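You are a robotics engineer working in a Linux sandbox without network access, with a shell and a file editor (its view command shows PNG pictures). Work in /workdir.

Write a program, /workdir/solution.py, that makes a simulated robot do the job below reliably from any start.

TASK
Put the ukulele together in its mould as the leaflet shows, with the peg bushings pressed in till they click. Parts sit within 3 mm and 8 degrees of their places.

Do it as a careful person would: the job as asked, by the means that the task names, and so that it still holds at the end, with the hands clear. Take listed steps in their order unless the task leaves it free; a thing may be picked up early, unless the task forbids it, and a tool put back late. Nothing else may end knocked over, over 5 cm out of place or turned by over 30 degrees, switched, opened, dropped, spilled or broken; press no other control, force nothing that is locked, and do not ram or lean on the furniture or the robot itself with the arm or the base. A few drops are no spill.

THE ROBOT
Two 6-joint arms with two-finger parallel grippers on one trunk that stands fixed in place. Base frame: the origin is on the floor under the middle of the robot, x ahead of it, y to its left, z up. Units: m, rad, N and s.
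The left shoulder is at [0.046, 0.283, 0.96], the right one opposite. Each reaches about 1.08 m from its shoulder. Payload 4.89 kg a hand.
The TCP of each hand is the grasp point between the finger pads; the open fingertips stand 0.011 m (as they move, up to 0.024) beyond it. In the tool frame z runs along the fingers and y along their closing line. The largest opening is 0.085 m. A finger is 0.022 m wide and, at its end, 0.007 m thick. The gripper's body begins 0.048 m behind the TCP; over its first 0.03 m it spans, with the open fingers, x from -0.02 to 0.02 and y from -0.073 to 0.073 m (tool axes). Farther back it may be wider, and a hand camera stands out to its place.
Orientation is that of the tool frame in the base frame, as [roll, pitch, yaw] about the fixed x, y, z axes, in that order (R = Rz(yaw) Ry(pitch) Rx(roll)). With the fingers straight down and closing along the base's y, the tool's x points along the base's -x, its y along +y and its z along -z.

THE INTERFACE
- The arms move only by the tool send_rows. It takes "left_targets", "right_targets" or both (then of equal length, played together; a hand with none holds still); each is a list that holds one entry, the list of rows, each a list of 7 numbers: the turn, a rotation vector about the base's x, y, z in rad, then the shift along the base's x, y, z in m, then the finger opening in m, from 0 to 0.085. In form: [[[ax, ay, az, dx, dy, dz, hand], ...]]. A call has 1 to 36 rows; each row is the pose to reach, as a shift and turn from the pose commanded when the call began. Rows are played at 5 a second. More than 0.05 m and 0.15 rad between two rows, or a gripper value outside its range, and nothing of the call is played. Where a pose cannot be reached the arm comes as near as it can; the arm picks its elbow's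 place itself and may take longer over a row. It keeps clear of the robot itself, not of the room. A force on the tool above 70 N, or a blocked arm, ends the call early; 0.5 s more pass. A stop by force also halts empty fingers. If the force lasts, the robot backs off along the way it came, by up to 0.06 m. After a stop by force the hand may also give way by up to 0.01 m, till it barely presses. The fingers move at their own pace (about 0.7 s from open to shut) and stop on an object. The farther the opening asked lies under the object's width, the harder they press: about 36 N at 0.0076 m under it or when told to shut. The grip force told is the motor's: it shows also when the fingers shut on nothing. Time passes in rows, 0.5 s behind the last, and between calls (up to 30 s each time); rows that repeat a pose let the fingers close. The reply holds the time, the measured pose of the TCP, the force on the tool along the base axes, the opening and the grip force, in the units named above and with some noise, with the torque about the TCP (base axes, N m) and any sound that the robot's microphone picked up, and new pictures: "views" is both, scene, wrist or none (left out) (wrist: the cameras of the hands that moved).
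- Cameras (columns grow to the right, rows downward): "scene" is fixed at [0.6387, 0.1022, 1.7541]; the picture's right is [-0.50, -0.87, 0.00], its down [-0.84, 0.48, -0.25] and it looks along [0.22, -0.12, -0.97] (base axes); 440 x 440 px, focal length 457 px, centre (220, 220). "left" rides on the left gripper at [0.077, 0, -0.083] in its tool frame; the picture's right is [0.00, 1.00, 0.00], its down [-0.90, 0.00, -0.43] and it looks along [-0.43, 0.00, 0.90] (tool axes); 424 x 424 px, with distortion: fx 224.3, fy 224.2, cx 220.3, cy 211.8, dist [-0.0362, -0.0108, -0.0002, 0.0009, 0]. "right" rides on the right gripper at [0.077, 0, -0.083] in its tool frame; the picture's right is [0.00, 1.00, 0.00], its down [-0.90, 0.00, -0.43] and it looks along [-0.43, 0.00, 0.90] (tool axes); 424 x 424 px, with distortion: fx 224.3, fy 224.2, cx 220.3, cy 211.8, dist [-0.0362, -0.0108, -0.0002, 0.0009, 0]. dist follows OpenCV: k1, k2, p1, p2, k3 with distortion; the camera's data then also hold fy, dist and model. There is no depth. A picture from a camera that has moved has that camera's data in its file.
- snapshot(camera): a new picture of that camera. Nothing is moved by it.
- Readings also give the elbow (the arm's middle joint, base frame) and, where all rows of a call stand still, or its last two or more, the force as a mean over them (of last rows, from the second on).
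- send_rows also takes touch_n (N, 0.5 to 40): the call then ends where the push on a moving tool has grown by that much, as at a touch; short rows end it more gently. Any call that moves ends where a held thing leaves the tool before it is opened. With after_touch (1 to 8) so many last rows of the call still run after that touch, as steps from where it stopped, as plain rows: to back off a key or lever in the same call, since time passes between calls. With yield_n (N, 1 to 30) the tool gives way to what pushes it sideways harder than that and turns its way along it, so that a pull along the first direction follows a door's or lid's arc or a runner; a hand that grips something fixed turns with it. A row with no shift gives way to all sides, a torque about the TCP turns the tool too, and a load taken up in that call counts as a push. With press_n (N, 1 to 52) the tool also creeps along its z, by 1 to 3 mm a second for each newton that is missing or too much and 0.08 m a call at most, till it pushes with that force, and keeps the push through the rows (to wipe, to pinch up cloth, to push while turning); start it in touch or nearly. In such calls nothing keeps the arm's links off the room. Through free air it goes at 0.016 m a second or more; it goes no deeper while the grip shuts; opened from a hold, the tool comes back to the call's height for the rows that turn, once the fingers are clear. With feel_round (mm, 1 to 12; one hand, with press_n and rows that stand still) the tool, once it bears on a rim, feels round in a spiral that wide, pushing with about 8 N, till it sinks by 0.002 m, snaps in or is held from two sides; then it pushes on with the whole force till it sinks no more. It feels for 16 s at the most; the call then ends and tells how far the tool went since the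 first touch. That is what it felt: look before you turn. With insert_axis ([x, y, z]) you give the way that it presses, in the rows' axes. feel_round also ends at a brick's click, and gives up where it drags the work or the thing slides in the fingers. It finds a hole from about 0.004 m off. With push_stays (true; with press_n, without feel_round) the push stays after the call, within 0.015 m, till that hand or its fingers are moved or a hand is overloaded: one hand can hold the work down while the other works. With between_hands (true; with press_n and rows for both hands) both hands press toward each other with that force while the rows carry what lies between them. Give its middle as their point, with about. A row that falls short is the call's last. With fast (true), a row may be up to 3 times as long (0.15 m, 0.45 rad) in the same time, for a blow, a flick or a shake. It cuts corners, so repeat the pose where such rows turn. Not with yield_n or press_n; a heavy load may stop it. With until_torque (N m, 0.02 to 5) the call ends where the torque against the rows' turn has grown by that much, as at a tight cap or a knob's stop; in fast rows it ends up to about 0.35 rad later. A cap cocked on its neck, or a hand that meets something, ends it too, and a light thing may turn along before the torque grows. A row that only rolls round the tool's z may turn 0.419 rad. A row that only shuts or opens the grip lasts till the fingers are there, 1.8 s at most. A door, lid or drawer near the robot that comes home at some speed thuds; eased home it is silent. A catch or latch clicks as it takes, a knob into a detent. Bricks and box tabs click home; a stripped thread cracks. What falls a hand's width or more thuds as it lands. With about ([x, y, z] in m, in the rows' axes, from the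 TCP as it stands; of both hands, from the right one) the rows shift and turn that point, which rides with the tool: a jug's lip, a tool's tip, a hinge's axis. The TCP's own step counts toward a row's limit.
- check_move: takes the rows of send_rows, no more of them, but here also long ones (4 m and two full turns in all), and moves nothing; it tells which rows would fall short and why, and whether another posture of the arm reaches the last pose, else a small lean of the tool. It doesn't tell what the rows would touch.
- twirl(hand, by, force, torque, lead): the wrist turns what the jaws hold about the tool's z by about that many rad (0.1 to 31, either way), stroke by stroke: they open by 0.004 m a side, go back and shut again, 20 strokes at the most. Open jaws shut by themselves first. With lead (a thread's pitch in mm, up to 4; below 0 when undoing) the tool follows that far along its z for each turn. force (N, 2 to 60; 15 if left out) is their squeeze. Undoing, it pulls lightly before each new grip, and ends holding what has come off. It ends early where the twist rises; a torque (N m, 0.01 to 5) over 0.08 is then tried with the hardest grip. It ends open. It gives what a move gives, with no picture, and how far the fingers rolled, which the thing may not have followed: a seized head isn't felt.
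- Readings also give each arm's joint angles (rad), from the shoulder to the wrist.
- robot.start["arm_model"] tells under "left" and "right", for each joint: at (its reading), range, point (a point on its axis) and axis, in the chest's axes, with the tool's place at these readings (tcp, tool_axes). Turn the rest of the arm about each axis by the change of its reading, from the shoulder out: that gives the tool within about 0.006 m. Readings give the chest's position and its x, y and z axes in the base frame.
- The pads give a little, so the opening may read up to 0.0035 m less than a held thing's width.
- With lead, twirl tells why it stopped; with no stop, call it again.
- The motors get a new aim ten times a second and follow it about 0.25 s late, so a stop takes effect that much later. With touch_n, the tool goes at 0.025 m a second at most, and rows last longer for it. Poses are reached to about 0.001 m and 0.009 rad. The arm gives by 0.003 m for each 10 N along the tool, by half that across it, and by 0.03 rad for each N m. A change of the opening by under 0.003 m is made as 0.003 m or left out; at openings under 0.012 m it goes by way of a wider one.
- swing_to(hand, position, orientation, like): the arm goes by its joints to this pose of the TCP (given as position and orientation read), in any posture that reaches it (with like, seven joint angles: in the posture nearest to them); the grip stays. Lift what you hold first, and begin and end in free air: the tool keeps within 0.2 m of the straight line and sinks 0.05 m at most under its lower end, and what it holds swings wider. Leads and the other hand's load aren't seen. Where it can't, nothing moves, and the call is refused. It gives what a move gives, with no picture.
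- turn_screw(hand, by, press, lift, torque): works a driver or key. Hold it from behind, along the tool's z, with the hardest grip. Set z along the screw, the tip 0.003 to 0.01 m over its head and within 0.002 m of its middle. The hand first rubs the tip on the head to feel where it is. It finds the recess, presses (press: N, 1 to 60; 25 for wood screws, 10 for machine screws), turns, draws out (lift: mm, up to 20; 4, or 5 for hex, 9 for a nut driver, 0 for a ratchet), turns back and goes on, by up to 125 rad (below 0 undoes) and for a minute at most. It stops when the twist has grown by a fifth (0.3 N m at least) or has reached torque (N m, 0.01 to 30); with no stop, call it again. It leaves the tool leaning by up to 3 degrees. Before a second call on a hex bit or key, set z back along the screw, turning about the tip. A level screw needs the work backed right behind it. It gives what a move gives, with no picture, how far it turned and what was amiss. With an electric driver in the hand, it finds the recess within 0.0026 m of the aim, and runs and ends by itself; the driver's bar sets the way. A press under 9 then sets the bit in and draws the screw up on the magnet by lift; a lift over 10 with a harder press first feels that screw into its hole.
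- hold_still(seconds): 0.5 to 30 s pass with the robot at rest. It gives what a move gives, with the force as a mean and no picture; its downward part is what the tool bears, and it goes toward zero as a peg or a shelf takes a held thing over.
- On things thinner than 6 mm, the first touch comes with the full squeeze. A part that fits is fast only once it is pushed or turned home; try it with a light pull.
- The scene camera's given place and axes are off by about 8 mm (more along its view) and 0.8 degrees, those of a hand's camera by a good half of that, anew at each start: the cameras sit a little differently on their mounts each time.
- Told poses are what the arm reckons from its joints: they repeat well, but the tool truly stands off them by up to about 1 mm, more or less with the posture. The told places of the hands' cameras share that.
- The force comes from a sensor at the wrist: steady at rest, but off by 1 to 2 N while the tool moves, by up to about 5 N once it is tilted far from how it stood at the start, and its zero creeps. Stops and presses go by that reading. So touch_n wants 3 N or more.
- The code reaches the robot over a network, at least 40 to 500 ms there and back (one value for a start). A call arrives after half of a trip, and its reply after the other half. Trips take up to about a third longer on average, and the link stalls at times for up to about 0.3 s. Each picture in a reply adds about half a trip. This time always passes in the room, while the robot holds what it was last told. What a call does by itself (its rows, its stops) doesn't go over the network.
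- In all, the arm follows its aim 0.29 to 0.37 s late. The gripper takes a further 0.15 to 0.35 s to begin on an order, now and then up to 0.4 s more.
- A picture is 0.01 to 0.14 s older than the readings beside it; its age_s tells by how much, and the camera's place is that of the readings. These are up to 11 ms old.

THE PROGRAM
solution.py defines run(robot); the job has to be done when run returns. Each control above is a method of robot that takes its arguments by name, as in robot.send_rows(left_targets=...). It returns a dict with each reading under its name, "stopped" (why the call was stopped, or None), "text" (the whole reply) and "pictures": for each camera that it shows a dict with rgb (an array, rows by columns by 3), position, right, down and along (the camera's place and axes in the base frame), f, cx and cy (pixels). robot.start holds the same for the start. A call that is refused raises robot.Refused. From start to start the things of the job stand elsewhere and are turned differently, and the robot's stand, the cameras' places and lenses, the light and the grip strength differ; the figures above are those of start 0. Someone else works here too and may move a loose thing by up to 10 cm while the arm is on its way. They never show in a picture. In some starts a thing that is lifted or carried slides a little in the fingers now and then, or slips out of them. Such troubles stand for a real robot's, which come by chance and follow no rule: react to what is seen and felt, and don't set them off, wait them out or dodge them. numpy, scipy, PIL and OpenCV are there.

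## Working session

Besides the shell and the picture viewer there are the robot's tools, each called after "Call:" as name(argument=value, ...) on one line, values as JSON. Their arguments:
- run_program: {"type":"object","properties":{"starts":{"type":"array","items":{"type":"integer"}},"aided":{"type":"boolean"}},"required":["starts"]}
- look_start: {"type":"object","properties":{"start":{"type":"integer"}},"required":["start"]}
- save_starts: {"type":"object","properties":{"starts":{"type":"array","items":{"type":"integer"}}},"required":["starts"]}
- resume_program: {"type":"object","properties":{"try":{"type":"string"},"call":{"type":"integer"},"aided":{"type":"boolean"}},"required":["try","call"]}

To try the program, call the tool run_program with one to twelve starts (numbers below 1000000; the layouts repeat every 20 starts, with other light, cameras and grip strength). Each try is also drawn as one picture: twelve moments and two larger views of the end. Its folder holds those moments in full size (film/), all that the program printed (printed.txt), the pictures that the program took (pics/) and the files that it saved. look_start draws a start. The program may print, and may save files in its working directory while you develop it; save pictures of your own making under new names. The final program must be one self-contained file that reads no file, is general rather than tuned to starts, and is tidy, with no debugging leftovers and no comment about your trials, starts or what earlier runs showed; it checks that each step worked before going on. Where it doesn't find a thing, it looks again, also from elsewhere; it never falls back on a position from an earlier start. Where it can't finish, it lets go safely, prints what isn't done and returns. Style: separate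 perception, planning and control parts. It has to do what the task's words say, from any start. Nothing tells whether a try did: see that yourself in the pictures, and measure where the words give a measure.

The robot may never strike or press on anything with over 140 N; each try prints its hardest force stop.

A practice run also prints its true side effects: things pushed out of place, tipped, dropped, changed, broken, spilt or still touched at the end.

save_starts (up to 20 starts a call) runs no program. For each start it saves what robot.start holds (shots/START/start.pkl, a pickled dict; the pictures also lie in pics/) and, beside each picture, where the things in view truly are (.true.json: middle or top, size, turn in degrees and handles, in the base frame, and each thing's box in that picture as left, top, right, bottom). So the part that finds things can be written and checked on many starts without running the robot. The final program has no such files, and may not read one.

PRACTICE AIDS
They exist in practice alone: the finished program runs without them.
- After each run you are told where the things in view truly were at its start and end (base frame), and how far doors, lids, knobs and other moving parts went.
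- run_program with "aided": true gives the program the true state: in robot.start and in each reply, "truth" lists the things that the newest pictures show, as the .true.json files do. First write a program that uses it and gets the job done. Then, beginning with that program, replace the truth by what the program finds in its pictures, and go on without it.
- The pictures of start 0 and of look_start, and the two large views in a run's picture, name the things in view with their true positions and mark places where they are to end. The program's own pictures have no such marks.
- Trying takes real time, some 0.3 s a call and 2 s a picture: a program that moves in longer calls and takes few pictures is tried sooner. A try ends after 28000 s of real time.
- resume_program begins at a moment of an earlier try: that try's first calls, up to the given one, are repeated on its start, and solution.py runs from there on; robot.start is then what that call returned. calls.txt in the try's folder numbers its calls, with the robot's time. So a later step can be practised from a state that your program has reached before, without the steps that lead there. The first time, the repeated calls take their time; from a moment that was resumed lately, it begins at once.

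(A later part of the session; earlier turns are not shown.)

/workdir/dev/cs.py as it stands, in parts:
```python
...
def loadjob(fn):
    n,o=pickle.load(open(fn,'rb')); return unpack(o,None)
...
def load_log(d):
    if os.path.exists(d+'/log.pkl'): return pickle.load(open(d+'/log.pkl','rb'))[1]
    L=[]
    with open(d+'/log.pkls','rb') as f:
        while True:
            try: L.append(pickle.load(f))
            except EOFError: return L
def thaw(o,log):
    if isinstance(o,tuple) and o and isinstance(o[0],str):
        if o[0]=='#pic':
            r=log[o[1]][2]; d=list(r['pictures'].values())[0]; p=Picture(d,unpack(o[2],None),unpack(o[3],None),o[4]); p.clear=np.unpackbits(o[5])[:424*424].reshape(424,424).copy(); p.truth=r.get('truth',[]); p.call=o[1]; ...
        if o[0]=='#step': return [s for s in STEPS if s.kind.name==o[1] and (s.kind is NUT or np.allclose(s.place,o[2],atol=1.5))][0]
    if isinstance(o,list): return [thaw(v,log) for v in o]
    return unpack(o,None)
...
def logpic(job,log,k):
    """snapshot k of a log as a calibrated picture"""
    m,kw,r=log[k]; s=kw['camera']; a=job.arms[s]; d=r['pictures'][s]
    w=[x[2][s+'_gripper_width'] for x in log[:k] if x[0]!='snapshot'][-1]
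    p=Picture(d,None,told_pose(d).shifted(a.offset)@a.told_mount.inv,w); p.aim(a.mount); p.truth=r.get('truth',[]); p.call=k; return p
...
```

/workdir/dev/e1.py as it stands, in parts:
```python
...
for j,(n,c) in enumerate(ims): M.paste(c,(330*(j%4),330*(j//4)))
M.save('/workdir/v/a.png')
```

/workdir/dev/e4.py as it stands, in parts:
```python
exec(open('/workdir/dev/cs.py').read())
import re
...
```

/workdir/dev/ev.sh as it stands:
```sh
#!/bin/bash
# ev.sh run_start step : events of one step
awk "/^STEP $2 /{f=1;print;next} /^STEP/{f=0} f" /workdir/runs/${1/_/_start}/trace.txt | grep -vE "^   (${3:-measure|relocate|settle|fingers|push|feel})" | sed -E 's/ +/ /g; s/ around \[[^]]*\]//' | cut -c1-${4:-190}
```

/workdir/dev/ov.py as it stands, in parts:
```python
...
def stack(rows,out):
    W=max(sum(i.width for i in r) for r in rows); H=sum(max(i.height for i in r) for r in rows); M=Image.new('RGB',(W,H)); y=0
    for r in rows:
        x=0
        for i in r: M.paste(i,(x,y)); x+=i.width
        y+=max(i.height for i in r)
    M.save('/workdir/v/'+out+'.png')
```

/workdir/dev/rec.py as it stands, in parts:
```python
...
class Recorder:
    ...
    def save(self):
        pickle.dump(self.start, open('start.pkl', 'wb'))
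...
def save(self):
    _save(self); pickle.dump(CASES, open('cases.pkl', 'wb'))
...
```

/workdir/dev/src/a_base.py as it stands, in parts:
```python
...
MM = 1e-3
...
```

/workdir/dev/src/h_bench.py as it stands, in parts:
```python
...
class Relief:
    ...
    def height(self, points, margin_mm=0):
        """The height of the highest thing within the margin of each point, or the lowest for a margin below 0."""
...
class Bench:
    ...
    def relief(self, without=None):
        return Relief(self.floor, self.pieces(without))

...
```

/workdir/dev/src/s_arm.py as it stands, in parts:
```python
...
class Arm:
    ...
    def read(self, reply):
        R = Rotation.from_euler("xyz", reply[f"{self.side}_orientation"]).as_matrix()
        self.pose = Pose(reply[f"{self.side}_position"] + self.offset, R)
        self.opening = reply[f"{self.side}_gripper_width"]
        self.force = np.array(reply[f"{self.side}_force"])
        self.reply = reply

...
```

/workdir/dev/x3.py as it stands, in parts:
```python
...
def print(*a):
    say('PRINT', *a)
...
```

```bash
cd /workdir/dev; cat > m1.py <<'E'
exec(open('/workdir/dev/cs.py').read())
job=loadjob(sys.argv[1]); b=job.bench
r=b.relief()
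xs,ys=np.arange(.62,1.14,.001),np.arange(.46,-.36,-.001)
P=np.stack(np.meshgrid(ys,xs[::-1]),-1)[...,::-1]
h=(r.height(P)-b.floor)/MM
im=cv2.applyColorMap(np.uint8(np.clip(h*3.3,0,255)),cv2.COLORMAP_TURBO)
im=cv2.resize(im,None,fx=1.5,fy=1.5,interpolation=cv2.INTER_NEAREST)
for x in np.arange(650,1140,50): cv2.putText(im,str(x),(0,int((1139-x)*1.5)),0,.4,(255,255,255))
for y in np.arange(-350,460,50): cv2.putText(im,str(y),(int((460-y)*1.5),770),0,.4,(255,255,255))
cv2.imwrite('/workdir/v/a.png',im)
E
python m1.py ../runs/044_start199/state12.pkl; ls ../runs/044_start199 | head -70 | tr '\n' ' '
```

```text
calls.txt cases.pkl film film.png fit00.png fit01.png fit02.png fit03.png fit04.png fit05.png fit06.png fit07.png fit08.png fit09.png fit10.png fit11.png fit12.png fit13.png fit15.png fit16.png fit17.png fit18.png fit19.png log.pkls pics printed.txt solution.py start.pkl state00.pkl state01.pkl state02.pkl state03.pkl state04.pkl state05.pkl state06.pkl state07.pkl state08.pkl state09.pkl state10.pkl state11.pkl state12.pkl state13.pkl state14.pkl state15.pkl state16.pkl state17.pkl state18.pkl state19.pkl trace.txt 
```

View /workdir/v/a.png

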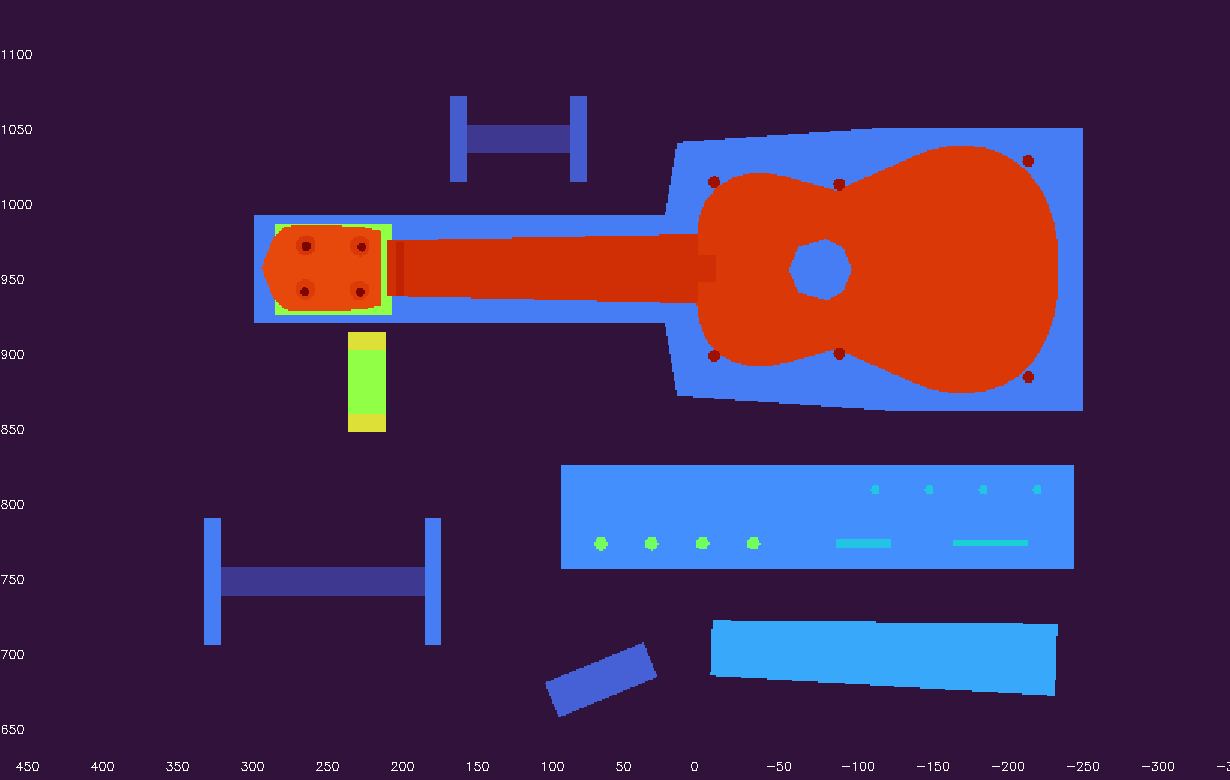

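```bash
cd /workdir/runs; for d in 0[234]*; do [ -f $d/trace.txt ] && awk -v d=$d '/^STEP/{n++} /FORCED/{f=1} /SLIP/{ if(!f) {s=s" | "$2" "$3}; f=0} END{ if(n>=12) print d, n, s}' $d/trace.txt; done | sed -E 's/ after//g' | cut -c1-150
```

```text
038_start123 20 
039_start120 18  | short brace
039_start127 19  | fretboard | bridge pin
039_start129 20 
039_start134 20  | peg bushing | fretboard | fretboard
040_start131 20  | peg bushing | bridge | nut
042_start161 20  | neck
042_start163 16 
042_start164 20  | soundboard
042_start166 20 
042_start168 20 
042_start171 20  | nut | nut
042_start172 20 
042_start173 20 
042_start178 20 
042_start179 20  | long brace | long brace | tuning peg
043_start180 20 
043_start182 20  | soundboard | soundboard | peg bushing | peg bushing | nut | bridge pin
043_start185 20  | soundboard | soundboard | peg bushing
043_start191 20  | long brace
043_start194 20 
044_start187 20  | tuning peg
044_start192 15  | neck | peg bushing
044_start199 20 
044_start203 20  | tuning peg
044_start206 16  | soundboard | peg bushing | saddle
044_start209 20  | nut | bridge pin
044_start210 15  | short brace | peg bushing
```

```bash
cd /workdir/dev; for s in 187 192 199 203 206 209 210; do grep -H TROUBLE ../runs/044_start$s/trace.txt | cut -c9-130; done
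```

```text
044_start187/trace.txt:PRINT TROUBLE 14 the nut could not be put in
044_start192/trace.txt:PRINT TROUBLE 9 the peg bushing could not be put in
044_start192/trace.txt:PRINT TROUBLE 12 no fretboard is to be found
044_start192/trace.txt:PRINT TROUBLE 14 list index out of range
044_start199/trace.txt:PRINT TROUBLE 12 the fretboard could not be put in
044_start199/trace.txt:PRINT TROUBLE 14 list index out of range
044_start206/trace.txt:PRINT TROUBLE 6 no tuning peg is to be found
044_start206/trace.txt:PRINT TROUBLE 11 the peg bushing could not be put in
044_start206/trace.txt:PRINT TROUBLE 15 the saddle could not be put in
044_start209/trace.txt:PRINT TROUBLE 17 the bridge pin could not be put in
044_start209/trace.txt:PRINT TROUBLE 19 the bridge pin could not be put in
044_start210/trace.txt:PRINT TROUBLE 0 no short brace is to be found
044_start210/trace.txt:PRINT TROUBLE 12 the fretboard could not be put in
044_start210/trace.txt:PRINT TROUBLE 14 list index out of range
```

```bash
cd /workdir/dev; ./ev.sh 044_192 9 'measure|relocate|settle|fingers|push|sight' 210 | head -24; echo; ./ev.sh 044_206 11 'measure|relocate|settle|fingers|push|sight' 210 | head -24
```

```text
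STEP 9 peg bushing call 264 t 693.2 cpu 86 MB 287
 plan left peg bushing [ 800.9 -197. 758.6] yaw0.4 up[-0. 0. 1.] | A [0 0] w12 lean42 az-45 | A [0 0] w12 lean42 az-30 call 264
 feel 4 asked -10.0 went [ -0.1 -0.2 -10.4] False F [-1. 0.4 0.8] w 0.0192
 FORCED 1.0
PRINT peg bushing: the part slipped out of the fingers
 SLIP peg bushing after 20.5 s [122.6 465.1 65.1] call 274
 found 1.06 peg bushing [874.6 255.4 745.1] yaw-90.0 up[ 0. 0. -1.] True TRUTH [([875.0, 255.0, 745.0], 0.0, 180)] cpu 6 call 282
 detour peg bushing [874.6 255.4 745.1] yaw-90.0 up[ 0. 0. -1.] ('left', 'A 0.0 w12 lean0 az146', 'A 0.0 w12 lean0 az140', 'peg bushing [704.4 266.5 744.8] yaw-180.0 up[-0. 0. -1.]') cpu 34
 feel 4 asked -7.1 went [ 0.1 0.4 -7.5] False F [0. 0.3 0.3] w 0.0184
PRINT peg bushing: the fingers missed the peg bushing
 found 0.94 peg bushing [873.9 255.5 745.4] yaw-90.0 up[-0. 0. -1.] True TRUTH [([875.0, 255.0, 745.0], -1.0, 180)] cpu 6 call 297
 detour peg bushing [873.9 255.5 745.4] yaw-90.0 up[-0. 0. -1.] ('left', 'A -0.0 w12 lean0 az147', 'B -0.0 w12 lean0 az35', 'peg bushing [704.4 266.5 744.8] yaw-180.0 up[-0. 0. -1.]') cpu 32
 feel 4 asked -7.2 went [-0.1 -0.1 -7.5] False F [0.3 0.5 0.5] w 0.0184
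PRINT peg bushing: the fingers missed the peg bushing
 found 1.00 peg bushing [873.4 255.4 745.5] yaw-90.0 up[-0. 0. -1.] True TRUTH [([874.0, 255.0, 745.0], -1.0, 180)] cpu 6 call 312
 detour peg bushing [873.4 255.4 745.5] yaw-90.0 up[-0. 0. -1.] ('left', 'A -0.0 w12 lean0 az139', 'B -0.0 w12 lean0 az42', 'peg bushing [704.4 266.5 744.8] yaw-180.0 up[-0. 0. -1.]') cpu 31
 feel 4 asked -7.1 went [ 0. -0.2 -7.5] False F [0.4 0.8 0.6] w 0.0184
PRINT peg bushing: the fingers missed the peg bushing
 found 0.86 peg bushing [872.4 255.5 739.5] yaw-270.0 up[0.11 0.13 0.98] True TRUTH [([874.0, 255.0, 745.0], -1.0, 180)] cpu 6 call 327
 found 0.68 peg bushing [873. 255.1 744.7] yaw-0.1 up[ 0. -0. 1.] False TRUTH [([874.0, 255.0, 745.0], -1.0, 180)] cpu 1 call 327
PRINT TROUBLE 9 the peg bushing could not be put in

STEP 11 peg bushing call 433 t 1136.2 cpu 278 MB 471
 plan left peg bushing [ 812.6 -194.4 758.7] yaw0.5 up[0. 0. 1.] | A [0 0] w12 lean26 az-60 | A [0 0] w12 lean26 az-30 call 433
 feel 4 asked -9.8 went [-0.5 0.4 -9.9] False F [ 0. -0.5 -0.8] w 0.0191
 FORCED 0.95
PRINT peg bushing: the part slipped out of the fingers
 SLIP peg bushing after 19.4 s [ 98.6 442.4 47.9] call 443
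 found 1.02 peg bushing [912.4 249.5 744.9] yaw1.0 up[0. 0. 1.] False TRUTH [([913.0, 249.0, 745.0], -90.0, 0)] cpu 6 call 451
 detour peg bushing [912.4 249.5 744.9] yaw1.0 up[0. 0. 1.] None cpu 44
 shove peg bushing [912.4 249.5 744.9] yaw1.0 up[0. 0. 1.] lean5 az135 [-38.97 22.5 0. ] call 452
 feel 3.0 asked -12.0 went [ -0.3 0.1 -12.1] False F [ 0.6 -0.6 0. ] w 0.0
 found 1.03 peg bushing [912.7 249.7 744.7] yaw-0.6 up[-0. 0. 1.] False TRUTH [([913.0, 249.0, 745.0], -89.0, 0)] cpu 5 call 462
 detour peg bushing [912.7 249.7 744.7] yaw-0.6 up[-0. 0. 1.] None cpu 46
 shove peg bushing [912.7 249.7 744.7] yaw-0.6 up[-0. 0. 1.] lean5 az135 [-38.97 22.5 0. ] call 463
 feel 3.0 asked -12.0 went [ -0.4 -0.2 -11.9] False F [ 0.2 -0.6 0.1] w 0.0
 found 1.02 peg bushing [912.7 249.7 744.5] yaw-270.0 up[-0. 0. 1.] True TRUTH [([913.0, 249.0, 745.0], -89.0, 0)] cpu 4 call 473
 detour peg bushing [912.7 249.7 744.5] yaw-270.0 up[-0. 0. 1.] None cpu 31
 shove peg bushing [912.7 249.7 744.5] yaw-270.0 up[-0. 0. 1.] lean5 az135 [-38.97 22.5 0. ] call 474
 feel 3.0 asked -12.0 went [ -0.1 0.1 -11.8] False F [ 0.5 -0.4 0.2] w 0.0
 found 0.83 peg bushing [906.7 253.5 744.9] yaw-122.4 up[-0. 0.95 0.33] True TRUTH [([907.0, 253.0, 745.0], -109.0, 70)] cpu 5 call 484
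 found 0.35 peg bushing [952.2 218.1 793.3] yaw-116.2 up[0. 0.41 0.91] True TRUTH [([946.0, 257.0, 802.0], -48.0, 0)] cpu 1 call 484
 detour peg bushing [906.7 253.5 744.9] yaw-122.4 up[-0. 0.95 0.33] ('left', 'A -6.0 w12 lean46 az-32', 'B -6.0 w12 lean25 az0', 'peg bushing [704.5 266.1 744.8] yaw-270.0 up[0. 0. 1.]') cpu 0
 feel 4 asked -22.8 went [ 0.8 0. -23.2] False F [ 0.3 -0.6 -0.9] w 0.0216
 feel 2.5 asked -9.9 went [ 0. 0.1 -6.7] True F [ 0.9 -1. -0.7] w 0.013
 found 1.08 peg bushing [703.1 266.6 744.9] yaw0.1 up[ 0. -0. 1.] False TRUTH [([704.0, 266.0, 745.0], 125.0, 0)] cpu 4 call 501
```

```bash
cd /workdir/dev; ./ev.sh 044_210 0 'measure|relocate|settle|fingers|push|sight' 210 | head -24; echo; ./ev.sh 044_206 6 'measure|relocate|settle|fingers|push|sight' 210 | head -24; cat fs.py
```

```text
STEP 0 short brace call 21 t 34.9 cpu 40 MB 228
 shove short brace [1006.3 139.8 745.6] yaw5.2 up[-0. 0. 1.] lean30 az4 [ -5.48 118.9 -0.16] call 27
 feel 3.0 asked -12.0 went [ -0.2 -0.1 -12.1] False F [0. 1. 1.8] w 0.0
 found 1.05 short brace [1001.1 254.7 746. ] yaw3.0 up[-0. -0. 1.] False TRUTH [([1000.0, 255.0, 746.0], 3.0, 0)] cpu 7 call 38
 ferry short brace [1000.6 254.8 745.7] yaw3.0 up[-0. -0. 1.] lean32 az-82 roll3 call 42
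 feel 3.0 asked -16.0 went [ 1.2 -0.5 -15.8] False F [-0.8 -0.2 0. ] w 0.0127
 FORCED 0.5499475725256617
PRINT short brace: the part slipped out of the fingers
 SLIP short brace after 136.2 s [986.4 334.9 815.1] call 49
 found 1.00 short brace [1050.2 288. 743.6] yaw-168.4 up[-1. 0. 0.] False TRUTH [([1050.0, 288.0, 743.0], -117.0, 90)] cpu 9 call 57
 shove short brace [1050.2 287.8 743.7] yaw-168.5 up[-1. 0. 0.] lean20 az-20 [-24.52 -5.83 -0.21] call 61
 feel 3.0 asked -12.0 went [ -0.1 0. -11.7] False F [-0.3 0.6 1.1] w 0.0
 found 1.07 short brace [1037.6 284. 743.5] yaw23.2 up[-1. -0. -0.] False TRUTH [([1037.0, 284.0, 743.0], -156.0, 90)] cpu 6 call 71
 plan right short brace [1037.6 284. 743.5] yaw23.2 up[-1. -0. -0.] | A [ 0 40] w11 lean34 az-67 | A [ 0 -10] w7 lean26 az-0 call 71
 feel 4 asked -11.0 went [ 0.1 -0.2 -10.9] False F [-0.4 0.1 -0.2] w 0.0208
 ! stopped in row 36 (left hand): the held thing left the tool; the commanded pose is now the measured one
PRINT short brace: the part slipped out of the fingers
 SLIP short brace after 8.3 s [-238.9 -105.6 22.7] call 79
 found 0.89 short brace [792.3 172.8 757.7] yaw-203.6 up[-1. -0. -0.] True TRUTH [([792.0, 173.0, 758.0], 146.0, 90)] cpu 8 call 87
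 detour short brace [792.3 172.8 757.7] yaw-203.6 up[-1. -0. -0.] ('left', 'B [ 0 -10] w11 lean2 az66', 'B [ 0 -10] w11 lean2 az180', 'short brace [705.5 5.7 743.9] yaw-90.1 up[-1. 0. 0.]') cpu 13
 feel 4 asked -10.1 went [ 0.1 -0.1 -7. ] True F [-0.1 0.1 1.7] w 0.0211
PRINT short brace: the fingers met something at the short brace
 found 0.34 short brace [902. 187.1 798.6] yaw87.3 up[-0. -0. 1.] True TRUTH [([792.0, 173.0, 758.0], 142.0, 90)] cpu 7 call 100
 found 0.40 short brace [894.4 270.8 800.1] yaw-83.7 up[-0.06 -0.37 0.93] True TRUTH [([792.0, 173.0, 758.0], 142.0, 90)] cpu 15 call 100

STEP 6 tuning peg call 264 t 684.0 cpu 118 MB 290
 plan left tuning peg [812.7 -28.4 770.1] yaw-90.1 up[0. 0. 1.] | A [0 0] w13 lean26 az-30 | A [0 0] w13 lean26 az-30 call 264
 feel 4 asked -18.0 went [ -0.2 0.1 -18.1] False F [-0.3 -0.7 -0.5] w 0.0223
 FORCED 1.0
PRINT tuning peg: the part slipped out of the fingers
 SLIP tuning peg after 15.5 s [112.7 260.1 36.6] call 274
 found 0.58 tuning peg [922.9 232. 786. ] yaw-55.0 up[-0.01 0.02 1. ] True TRUTH [([924.0, 231.0, 785.0], -89.0, 1)] cpu 15 call 282
 found 0.47 tuning peg [924.9 232.2 777. ] yaw-78.8 up[0. 0. 1.] True TRUTH [([924.0, 231.0, 785.0], -89.0, 1)] cpu 15 call 282
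 found 0.54 tuning peg [922.9 231.8 785.9] yaw-96.7 up[-0.01 0. 1. ] True TRUTH [([924.0, 231.0, 785.0], -89.0, 1)] cpu 9 call 310
 found 0.47 tuning peg [923. 250.7 758.5] yaw-184.0 up[0. 1. 0.] True TRUTH [([924.0, 231.0, 785.0], -89.0, 1)] cpu 9 call 310
 found 0.31 tuning peg [ 936. -245. 813.5] yaw1.6 up[-0. 0.99 -0.11] True TRUTH [([975.0, 220.0, 791.0], -90.0, 0)] cpu 6 call 317
 found 0.28 tuning peg [ 990.5 -236.5 812.9] yaw-177.3 up[0. 1. 0.] True TRUTH [([975.0, 220.0, 791.0], -90.0, 0)] cpu 7 call 317
 found 0.27 tuning peg [ 970. -236.3 812.8] yaw-183.5 up[-0. 1. 0.] True TRUTH [([975.0, 220.0, 791.0], -90.0, 0)] cpu 6 call 323
 found 0.30 tuning peg [ 990.4 -236.7 813. ] yaw-183.3 up[0. 1. 0.] True TRUTH [([975.0, 220.0, 791.0], -90.0, 0)] cpu 8 call 323
 found 0.35 tuning peg [ 984.4 -231.4 813.1] yaw4.1 up[ 0. 1. -0.] True TRUTH [([975.0, 220.0, 791.0], -90.0, 0)] cpu 6 call 329
 found 0.33 tuning peg [ 991.4 -256.1 750.7] yaw-184.3 up[-0. 0.98 0.18] True TRUTH [([975.0, 220.0, 791.0], -90.0, 0)] cpu 7 call 329
PRINT TROUBLE 6 no tuning peg is to be found
# fs.py run:step:idx,idx ...  -> tiles chosen cells of fitNN.png into v/a.png
import sys
from PIL import Image,ImageDraw
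cells=[]
for a in sys.argv[1:]:
    r,k,ix=a.split(':'); n,s=r.split('_'); im=Image.open(f'/workdir/runs/{n}_start{s}/fit{int(k):02d}.png')
    cs=[im.crop((330*(j%5),330*(j//5),330*(j%5+1),330*(j//5+1))) for j in range(im.width//330*(im.height//330))]; cs=[c for c in cs if c.getbbox()]
    for j in ix.split(','):
        c=cs[int(j)]; ImageDraw.Draw(c).text((2,318),f'{r}:{k}:{j}',fill='yellow'); cells.append(c)
M=Image.new('RGB',(330*min(4,len(cells)),330*((len(cells)+3)//4)))
for j,c in enumerate(cells): M.paste(c,(330*(j%4),330*(j//4)))
M.save('/workdir/v/a.png')
```

```bash
cd /workdir/dev; cat > lp.py <<'E'
# lp.py run_start call,call,... [size] : logged snapshots at or before these calls
exec(open('/workdir/dev/cs.py').read())
cells=[]
for a in sys.argv[1:]:
    r,calls=a.split(':'); log=load_log('/workdir/runs/'+r.replace('_','_start'))
    for c in map(int,calls.split(',')):
        while log[c][0]!='snapshot': c-=1
        im=Image.fromarray(np.uint8(list(log[c][2]['pictures'].values())[0]['rgb'])); ImageDraw.Draw(im).text((2,2),f'{r}:{c}',fill='yellow'); cells.append(im)
M=Image.new('RGB',(424*min(3,len(cells)),424*((len(cells)+2)//3)))
for j,c in enumerate(cells): M.paste(c,(424*(j%3),424*(j//3)))
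M.save('/workdir/v/a.png')
E
python lp.py 044_210:86,91,99 044_206:277,279,281
```

```text
(no output)
```

View /workdir/v/a.png

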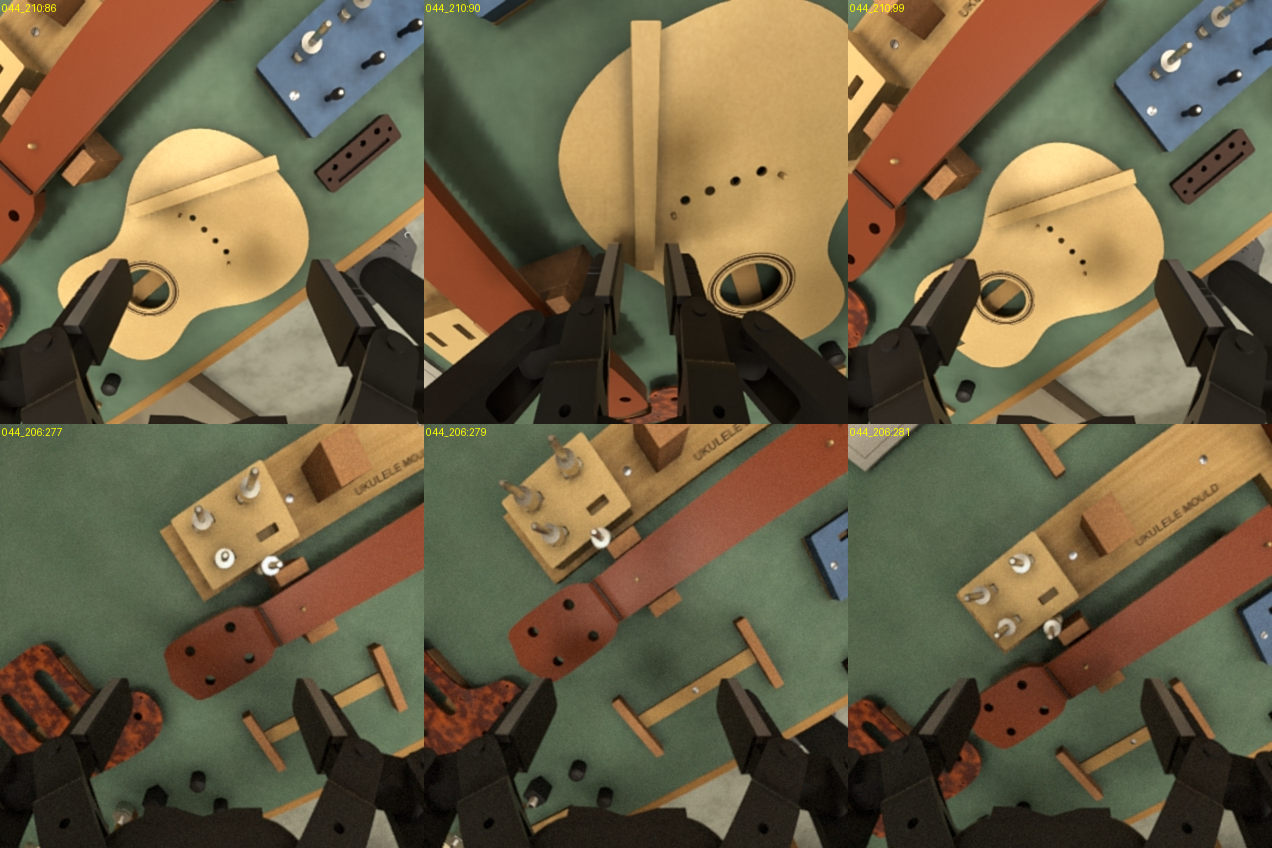

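```bash
cd /workdir/dev; cat > fd.py <<'E'
import re,glob,sys,numpy as np,collections
D=collections.defaultdict(lambda:([],[]))
for f in sorted(sum([glob.glob(f'/workdir/runs/{p}/trace.txt') for p in sys.argv[1:]],[])):
    last=None
    rows={}
    for l in open(f):
        m=re.match(r'\s+found ([\d.]+) ([a-z ]+) \[([^\]]*)\].*TRUTH \[\(\[([^\]]*)\].*call (\d+)',l)
        if not m: continue
        s=float(m[1]); p=np.array(m[3].split(),float); t=np.array(m[4].split(','),float)
        if m[5] not in rows or s>rows[m[5]][0]: rows[m[5]]=(s,m[2],np.linalg.norm((p-t)[:2]),abs(p-t)[2])
    for s,k,d,dz in rows.values(): D[k][int(d>8)].append(s)
for k,(t,f) in D.items():
    print(k,'true n%d lowest'%len(t),np.sort(t)[:7],'false n%d highest'%len(f),np.sort(f)[::-1][:9])
E
python fd.py '03[3-9]*' '04*'
```

```text
short brace true n152 lowest [0.48 0.49 0.5  0.54 0.56 0.57 0.57] false n22 highest [0.58 0.57 0.5  0.46 0.46 0.45 0.43 0.43 0.42]
long brace true n98 lowest [0.78 0.88 0.9  0.92 0.93 0.95 0.95] false n1 highest [0.39]
tuning peg true n10 lowest [0.54 0.58 0.77 0.78 0.84 0.85 0.88] false n3 highest [0.35 0.31 0.3 ]
soundboard true n19 lowest [0.92 0.95 0.98 0.99 1.   1.   1.  ] false n1 highest [0.34]
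peg bushing true n37 lowest [0.73 0.75 0.79 0.83 0.83 0.86 0.91] false n3 highest [1.06 0.87 0.47]
bridge true n11 lowest [0.82 0.88 0.93 0.97 1.02 1.02 1.04] false n0 highest []
nut true n22 lowest [0.79 0.88 0.9  0.91 0.91 0.91 0.92] false n4 highest [0.92 0.86 0.82 0.75]
neck true n13 lowest [0.9  0.91 0.94 0.94 0.97 1.02 1.03] false n0 highest []
bridge pin true n7 lowest [0.87 0.96 0.99 1.02 1.02 1.03 1.06] false n11 highest [0.68 0.66 0.64 0.61 0.6  0.58 0.57 0.55 0.51]
fretboard true n28 lowest [0.73 0.94 0.96 0.96 0.96 0.97 0.98] false n5 highest [0.36 0.33 0.33 0.32 0.28]
saddle true n16 lowest [0.87 0.89 0.9  0.9  0.91 0.92 0.94] false n0 highest []
```

```bash
cd /workdir/dev; ./ev.sh 044_209 17 'measure|relocate|settle|fingers|push|sight|feel' 200 | head -12; echo;  ./ev.sh 044_209 19 'measure|relocate|settle|fingers|push|sight|feel' 200 | head -14; ./ev.sh 044_187 14 'measure|relocate|settle|fingers|push|sight|feel' 200 | head -9
```

```text
STEP 17 bridge pin call 534 t 1412.7 cpu 136 MB 399
 plan right bridge pin [777.6 -6.2 759.6] yaw-0.5 up[-0. -0. 1.] | A [0 0] w7 lean10 az-15 | A [0 0] w7 lean10 az0 call 534
 ! stopped in row 16 (right hand): the held thing left the tool; the commanded pose is now the measured one
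PRINT bridge pin: the part slipped out of the fingers
 SLIP bridge pin after 4.1 s [ 63.8 -100.2 19.3] call 540
 found 1.02 bridge pin [ 858.4 -107. 744. ] yaw-226.1 up[0. 1. 0.07] True TRUTH [([858.0, -109.0, 743.0], -41.0, 85)] cpu 8 call 548
 detour bridge pin [ 858.4 -107. 744. ] yaw-226.1 up[0. 1. 0.07] ('right', 'B 10.0 w4 lean32 az44', 'B 10.0 w4 lean32 az-180', 'bridge pin [705.4 -2.9 743.5] yaw-89.9 up[0. 1. 0.07]') cpu 5
PRINT bridge pin: the fingers missed the bridge pin
 found 1.02 bridge pin [ 858.2 -107. 743.7] yaw-226.1 up[0. 1. 0.07] True TRUTH [([858.0, -109.0, 743.0], -41.0, 86)] cpu 7 call 563
 detour bridge pin [ 858.2 -107. 743.7] yaw-226.1 up[0. 1. 0.07] ('right', 'B 10.0 w4 lean36 az44', 'B 10.0 w4 lean36 az0', 'bridge pin [705.4 -2.9 743.5] yaw-269.9 up[0. 1. 0.07]') cpu 5
PRINT bridge pin: the fingers missed the bridge pin
 found 1.03 bridge pin [ 858.7 -107.2 743.7] yaw-224.7 up[0. 1. 0.07] True TRUTH [([858.0, -109.0, 743.0], -40.0, 86)] cpu 7 call 578

STEP 19 bridge pin call 628 t 1664.9 cpu 197 MB 465
 plan right bridge pin [ 977. -271.9 759.5] yaw-0.2 up[ 0. -0. 1.] | A [0 0] w7 lean10 az75 | A [0 0] w7 lean10 az-30 call 628
PRINT bridge pin: the bridge pin does not show where it was
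 ! stopped in row 4 (right hand): the held thing left the tool; the commanded pose is now the measured one
 found 0.68 bridge pin [ 997.8 -286.8 755.4] yaw-270.0 up[ 0. -0. 1.] True TRUTH [([981.0, -171.0, 808.0], -81.0, 0)] cpu 6 call 640
 found 0.42 bridge pin [1017.5 -370.5 750.2] yaw-195.1 up[-0. 0.92 -0.39] True TRUTH [([981.0, -171.0, 808.0], -81.0, 0)] cpu 5 call 640
 found 0.61 bridge pin [936.6 218.5 806.2] yaw-256.9 up[0. 0.96 0.29] True TRUTH [([777.0, 26.0, 759.0], -73.0, 2)] cpu 4 call 667
 found 0.61 bridge pin [936.7 230.4 809.7] yaw42.4 up[0. 1. 0.07] True TRUTH [([777.0, 26.0, 759.0], -73.0, 2)] cpu 3 call 667
 found 0.53 bridge pin [935.4 224.6 809.5] yaw82.3 up[-0. 1. 0.07] True TRUTH [([777.0, 26.0, 759.0], -73.0, 2)] cpu 3 call 673
 found 0.55 bridge pin [939.8 263.8 809. ] yaw41.7 up[-0. 0.7 0.71] True TRUTH [([777.0, 26.0, 759.0], -73.0, 2)] cpu 3 call 673
 plan right bridge pin [ 997.8 -286.8 755.4] yaw-270.0 up[ 0. -0. 1.] | A [0 0] w7 lean10 az-15 | A [0 0] w7 lean10 az-30 call 673
 ! stopped in row 3 (right hand): the force on the tool passed its limit at 70 N (the readings are from after the stop); the commanded pose is now the measured one
PRINT bridge pin: stopped in row 3 (right hand): the force on the tool passed its limit at 70 N (the readings are from after the stop); the commanded pose is now the measured one
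 found 0.57 bridge pin [ 944.7 -362.9 743.6] yaw-253.7 up[-0. 1. 0.07] True TRUTH [([953.0, -171.0, 808.0], -135.0, 0)] cpu 5 call 686
STEP 14 nut call 531 t 1201.7 cpu 173 MB 388
 plan left nut [ 776.2 -114.5 754.9] yaw0.1 up[ 0. -0. 1.] | B [0 0] w4 lean14 az-90 | B [0 0] w4 lean14 az-0 call 531
 FORCED 0.8773544617064262
PRINT nut: the part slipped out of the fingers
 SLIP nut after 15.3 s [167.4 306.1 65.8] call 543
 found 0.92 nut [956.3 66.9 813.2] yaw88.9 up[-1. 0. -0.] True TRUTH [([829.0, 135.0, 742.0], -171.0, 90)] cpu 7 call 551
 detour nut [956.3 66.9 813.2] yaw-91.1 up[-1. -0. 0.] ('left', 'A -9.0 w9 lean16 az-1', 'A -9.0 w9 lean16 az-90', 'nut [730.6 319.3 753.7] yaw-180.0 up[-1. 0. 0.]') cpu 3
PRINT nut: the nut does not show where it was
 found 0.69 nut [955.2 66.5 810.4] yaw88.5 up[-0.96 -0.17 -0.2 ] True TRUTH [([829.0, 135.0, 742.0], -171.0, 90)] cpu 6 call 564
```

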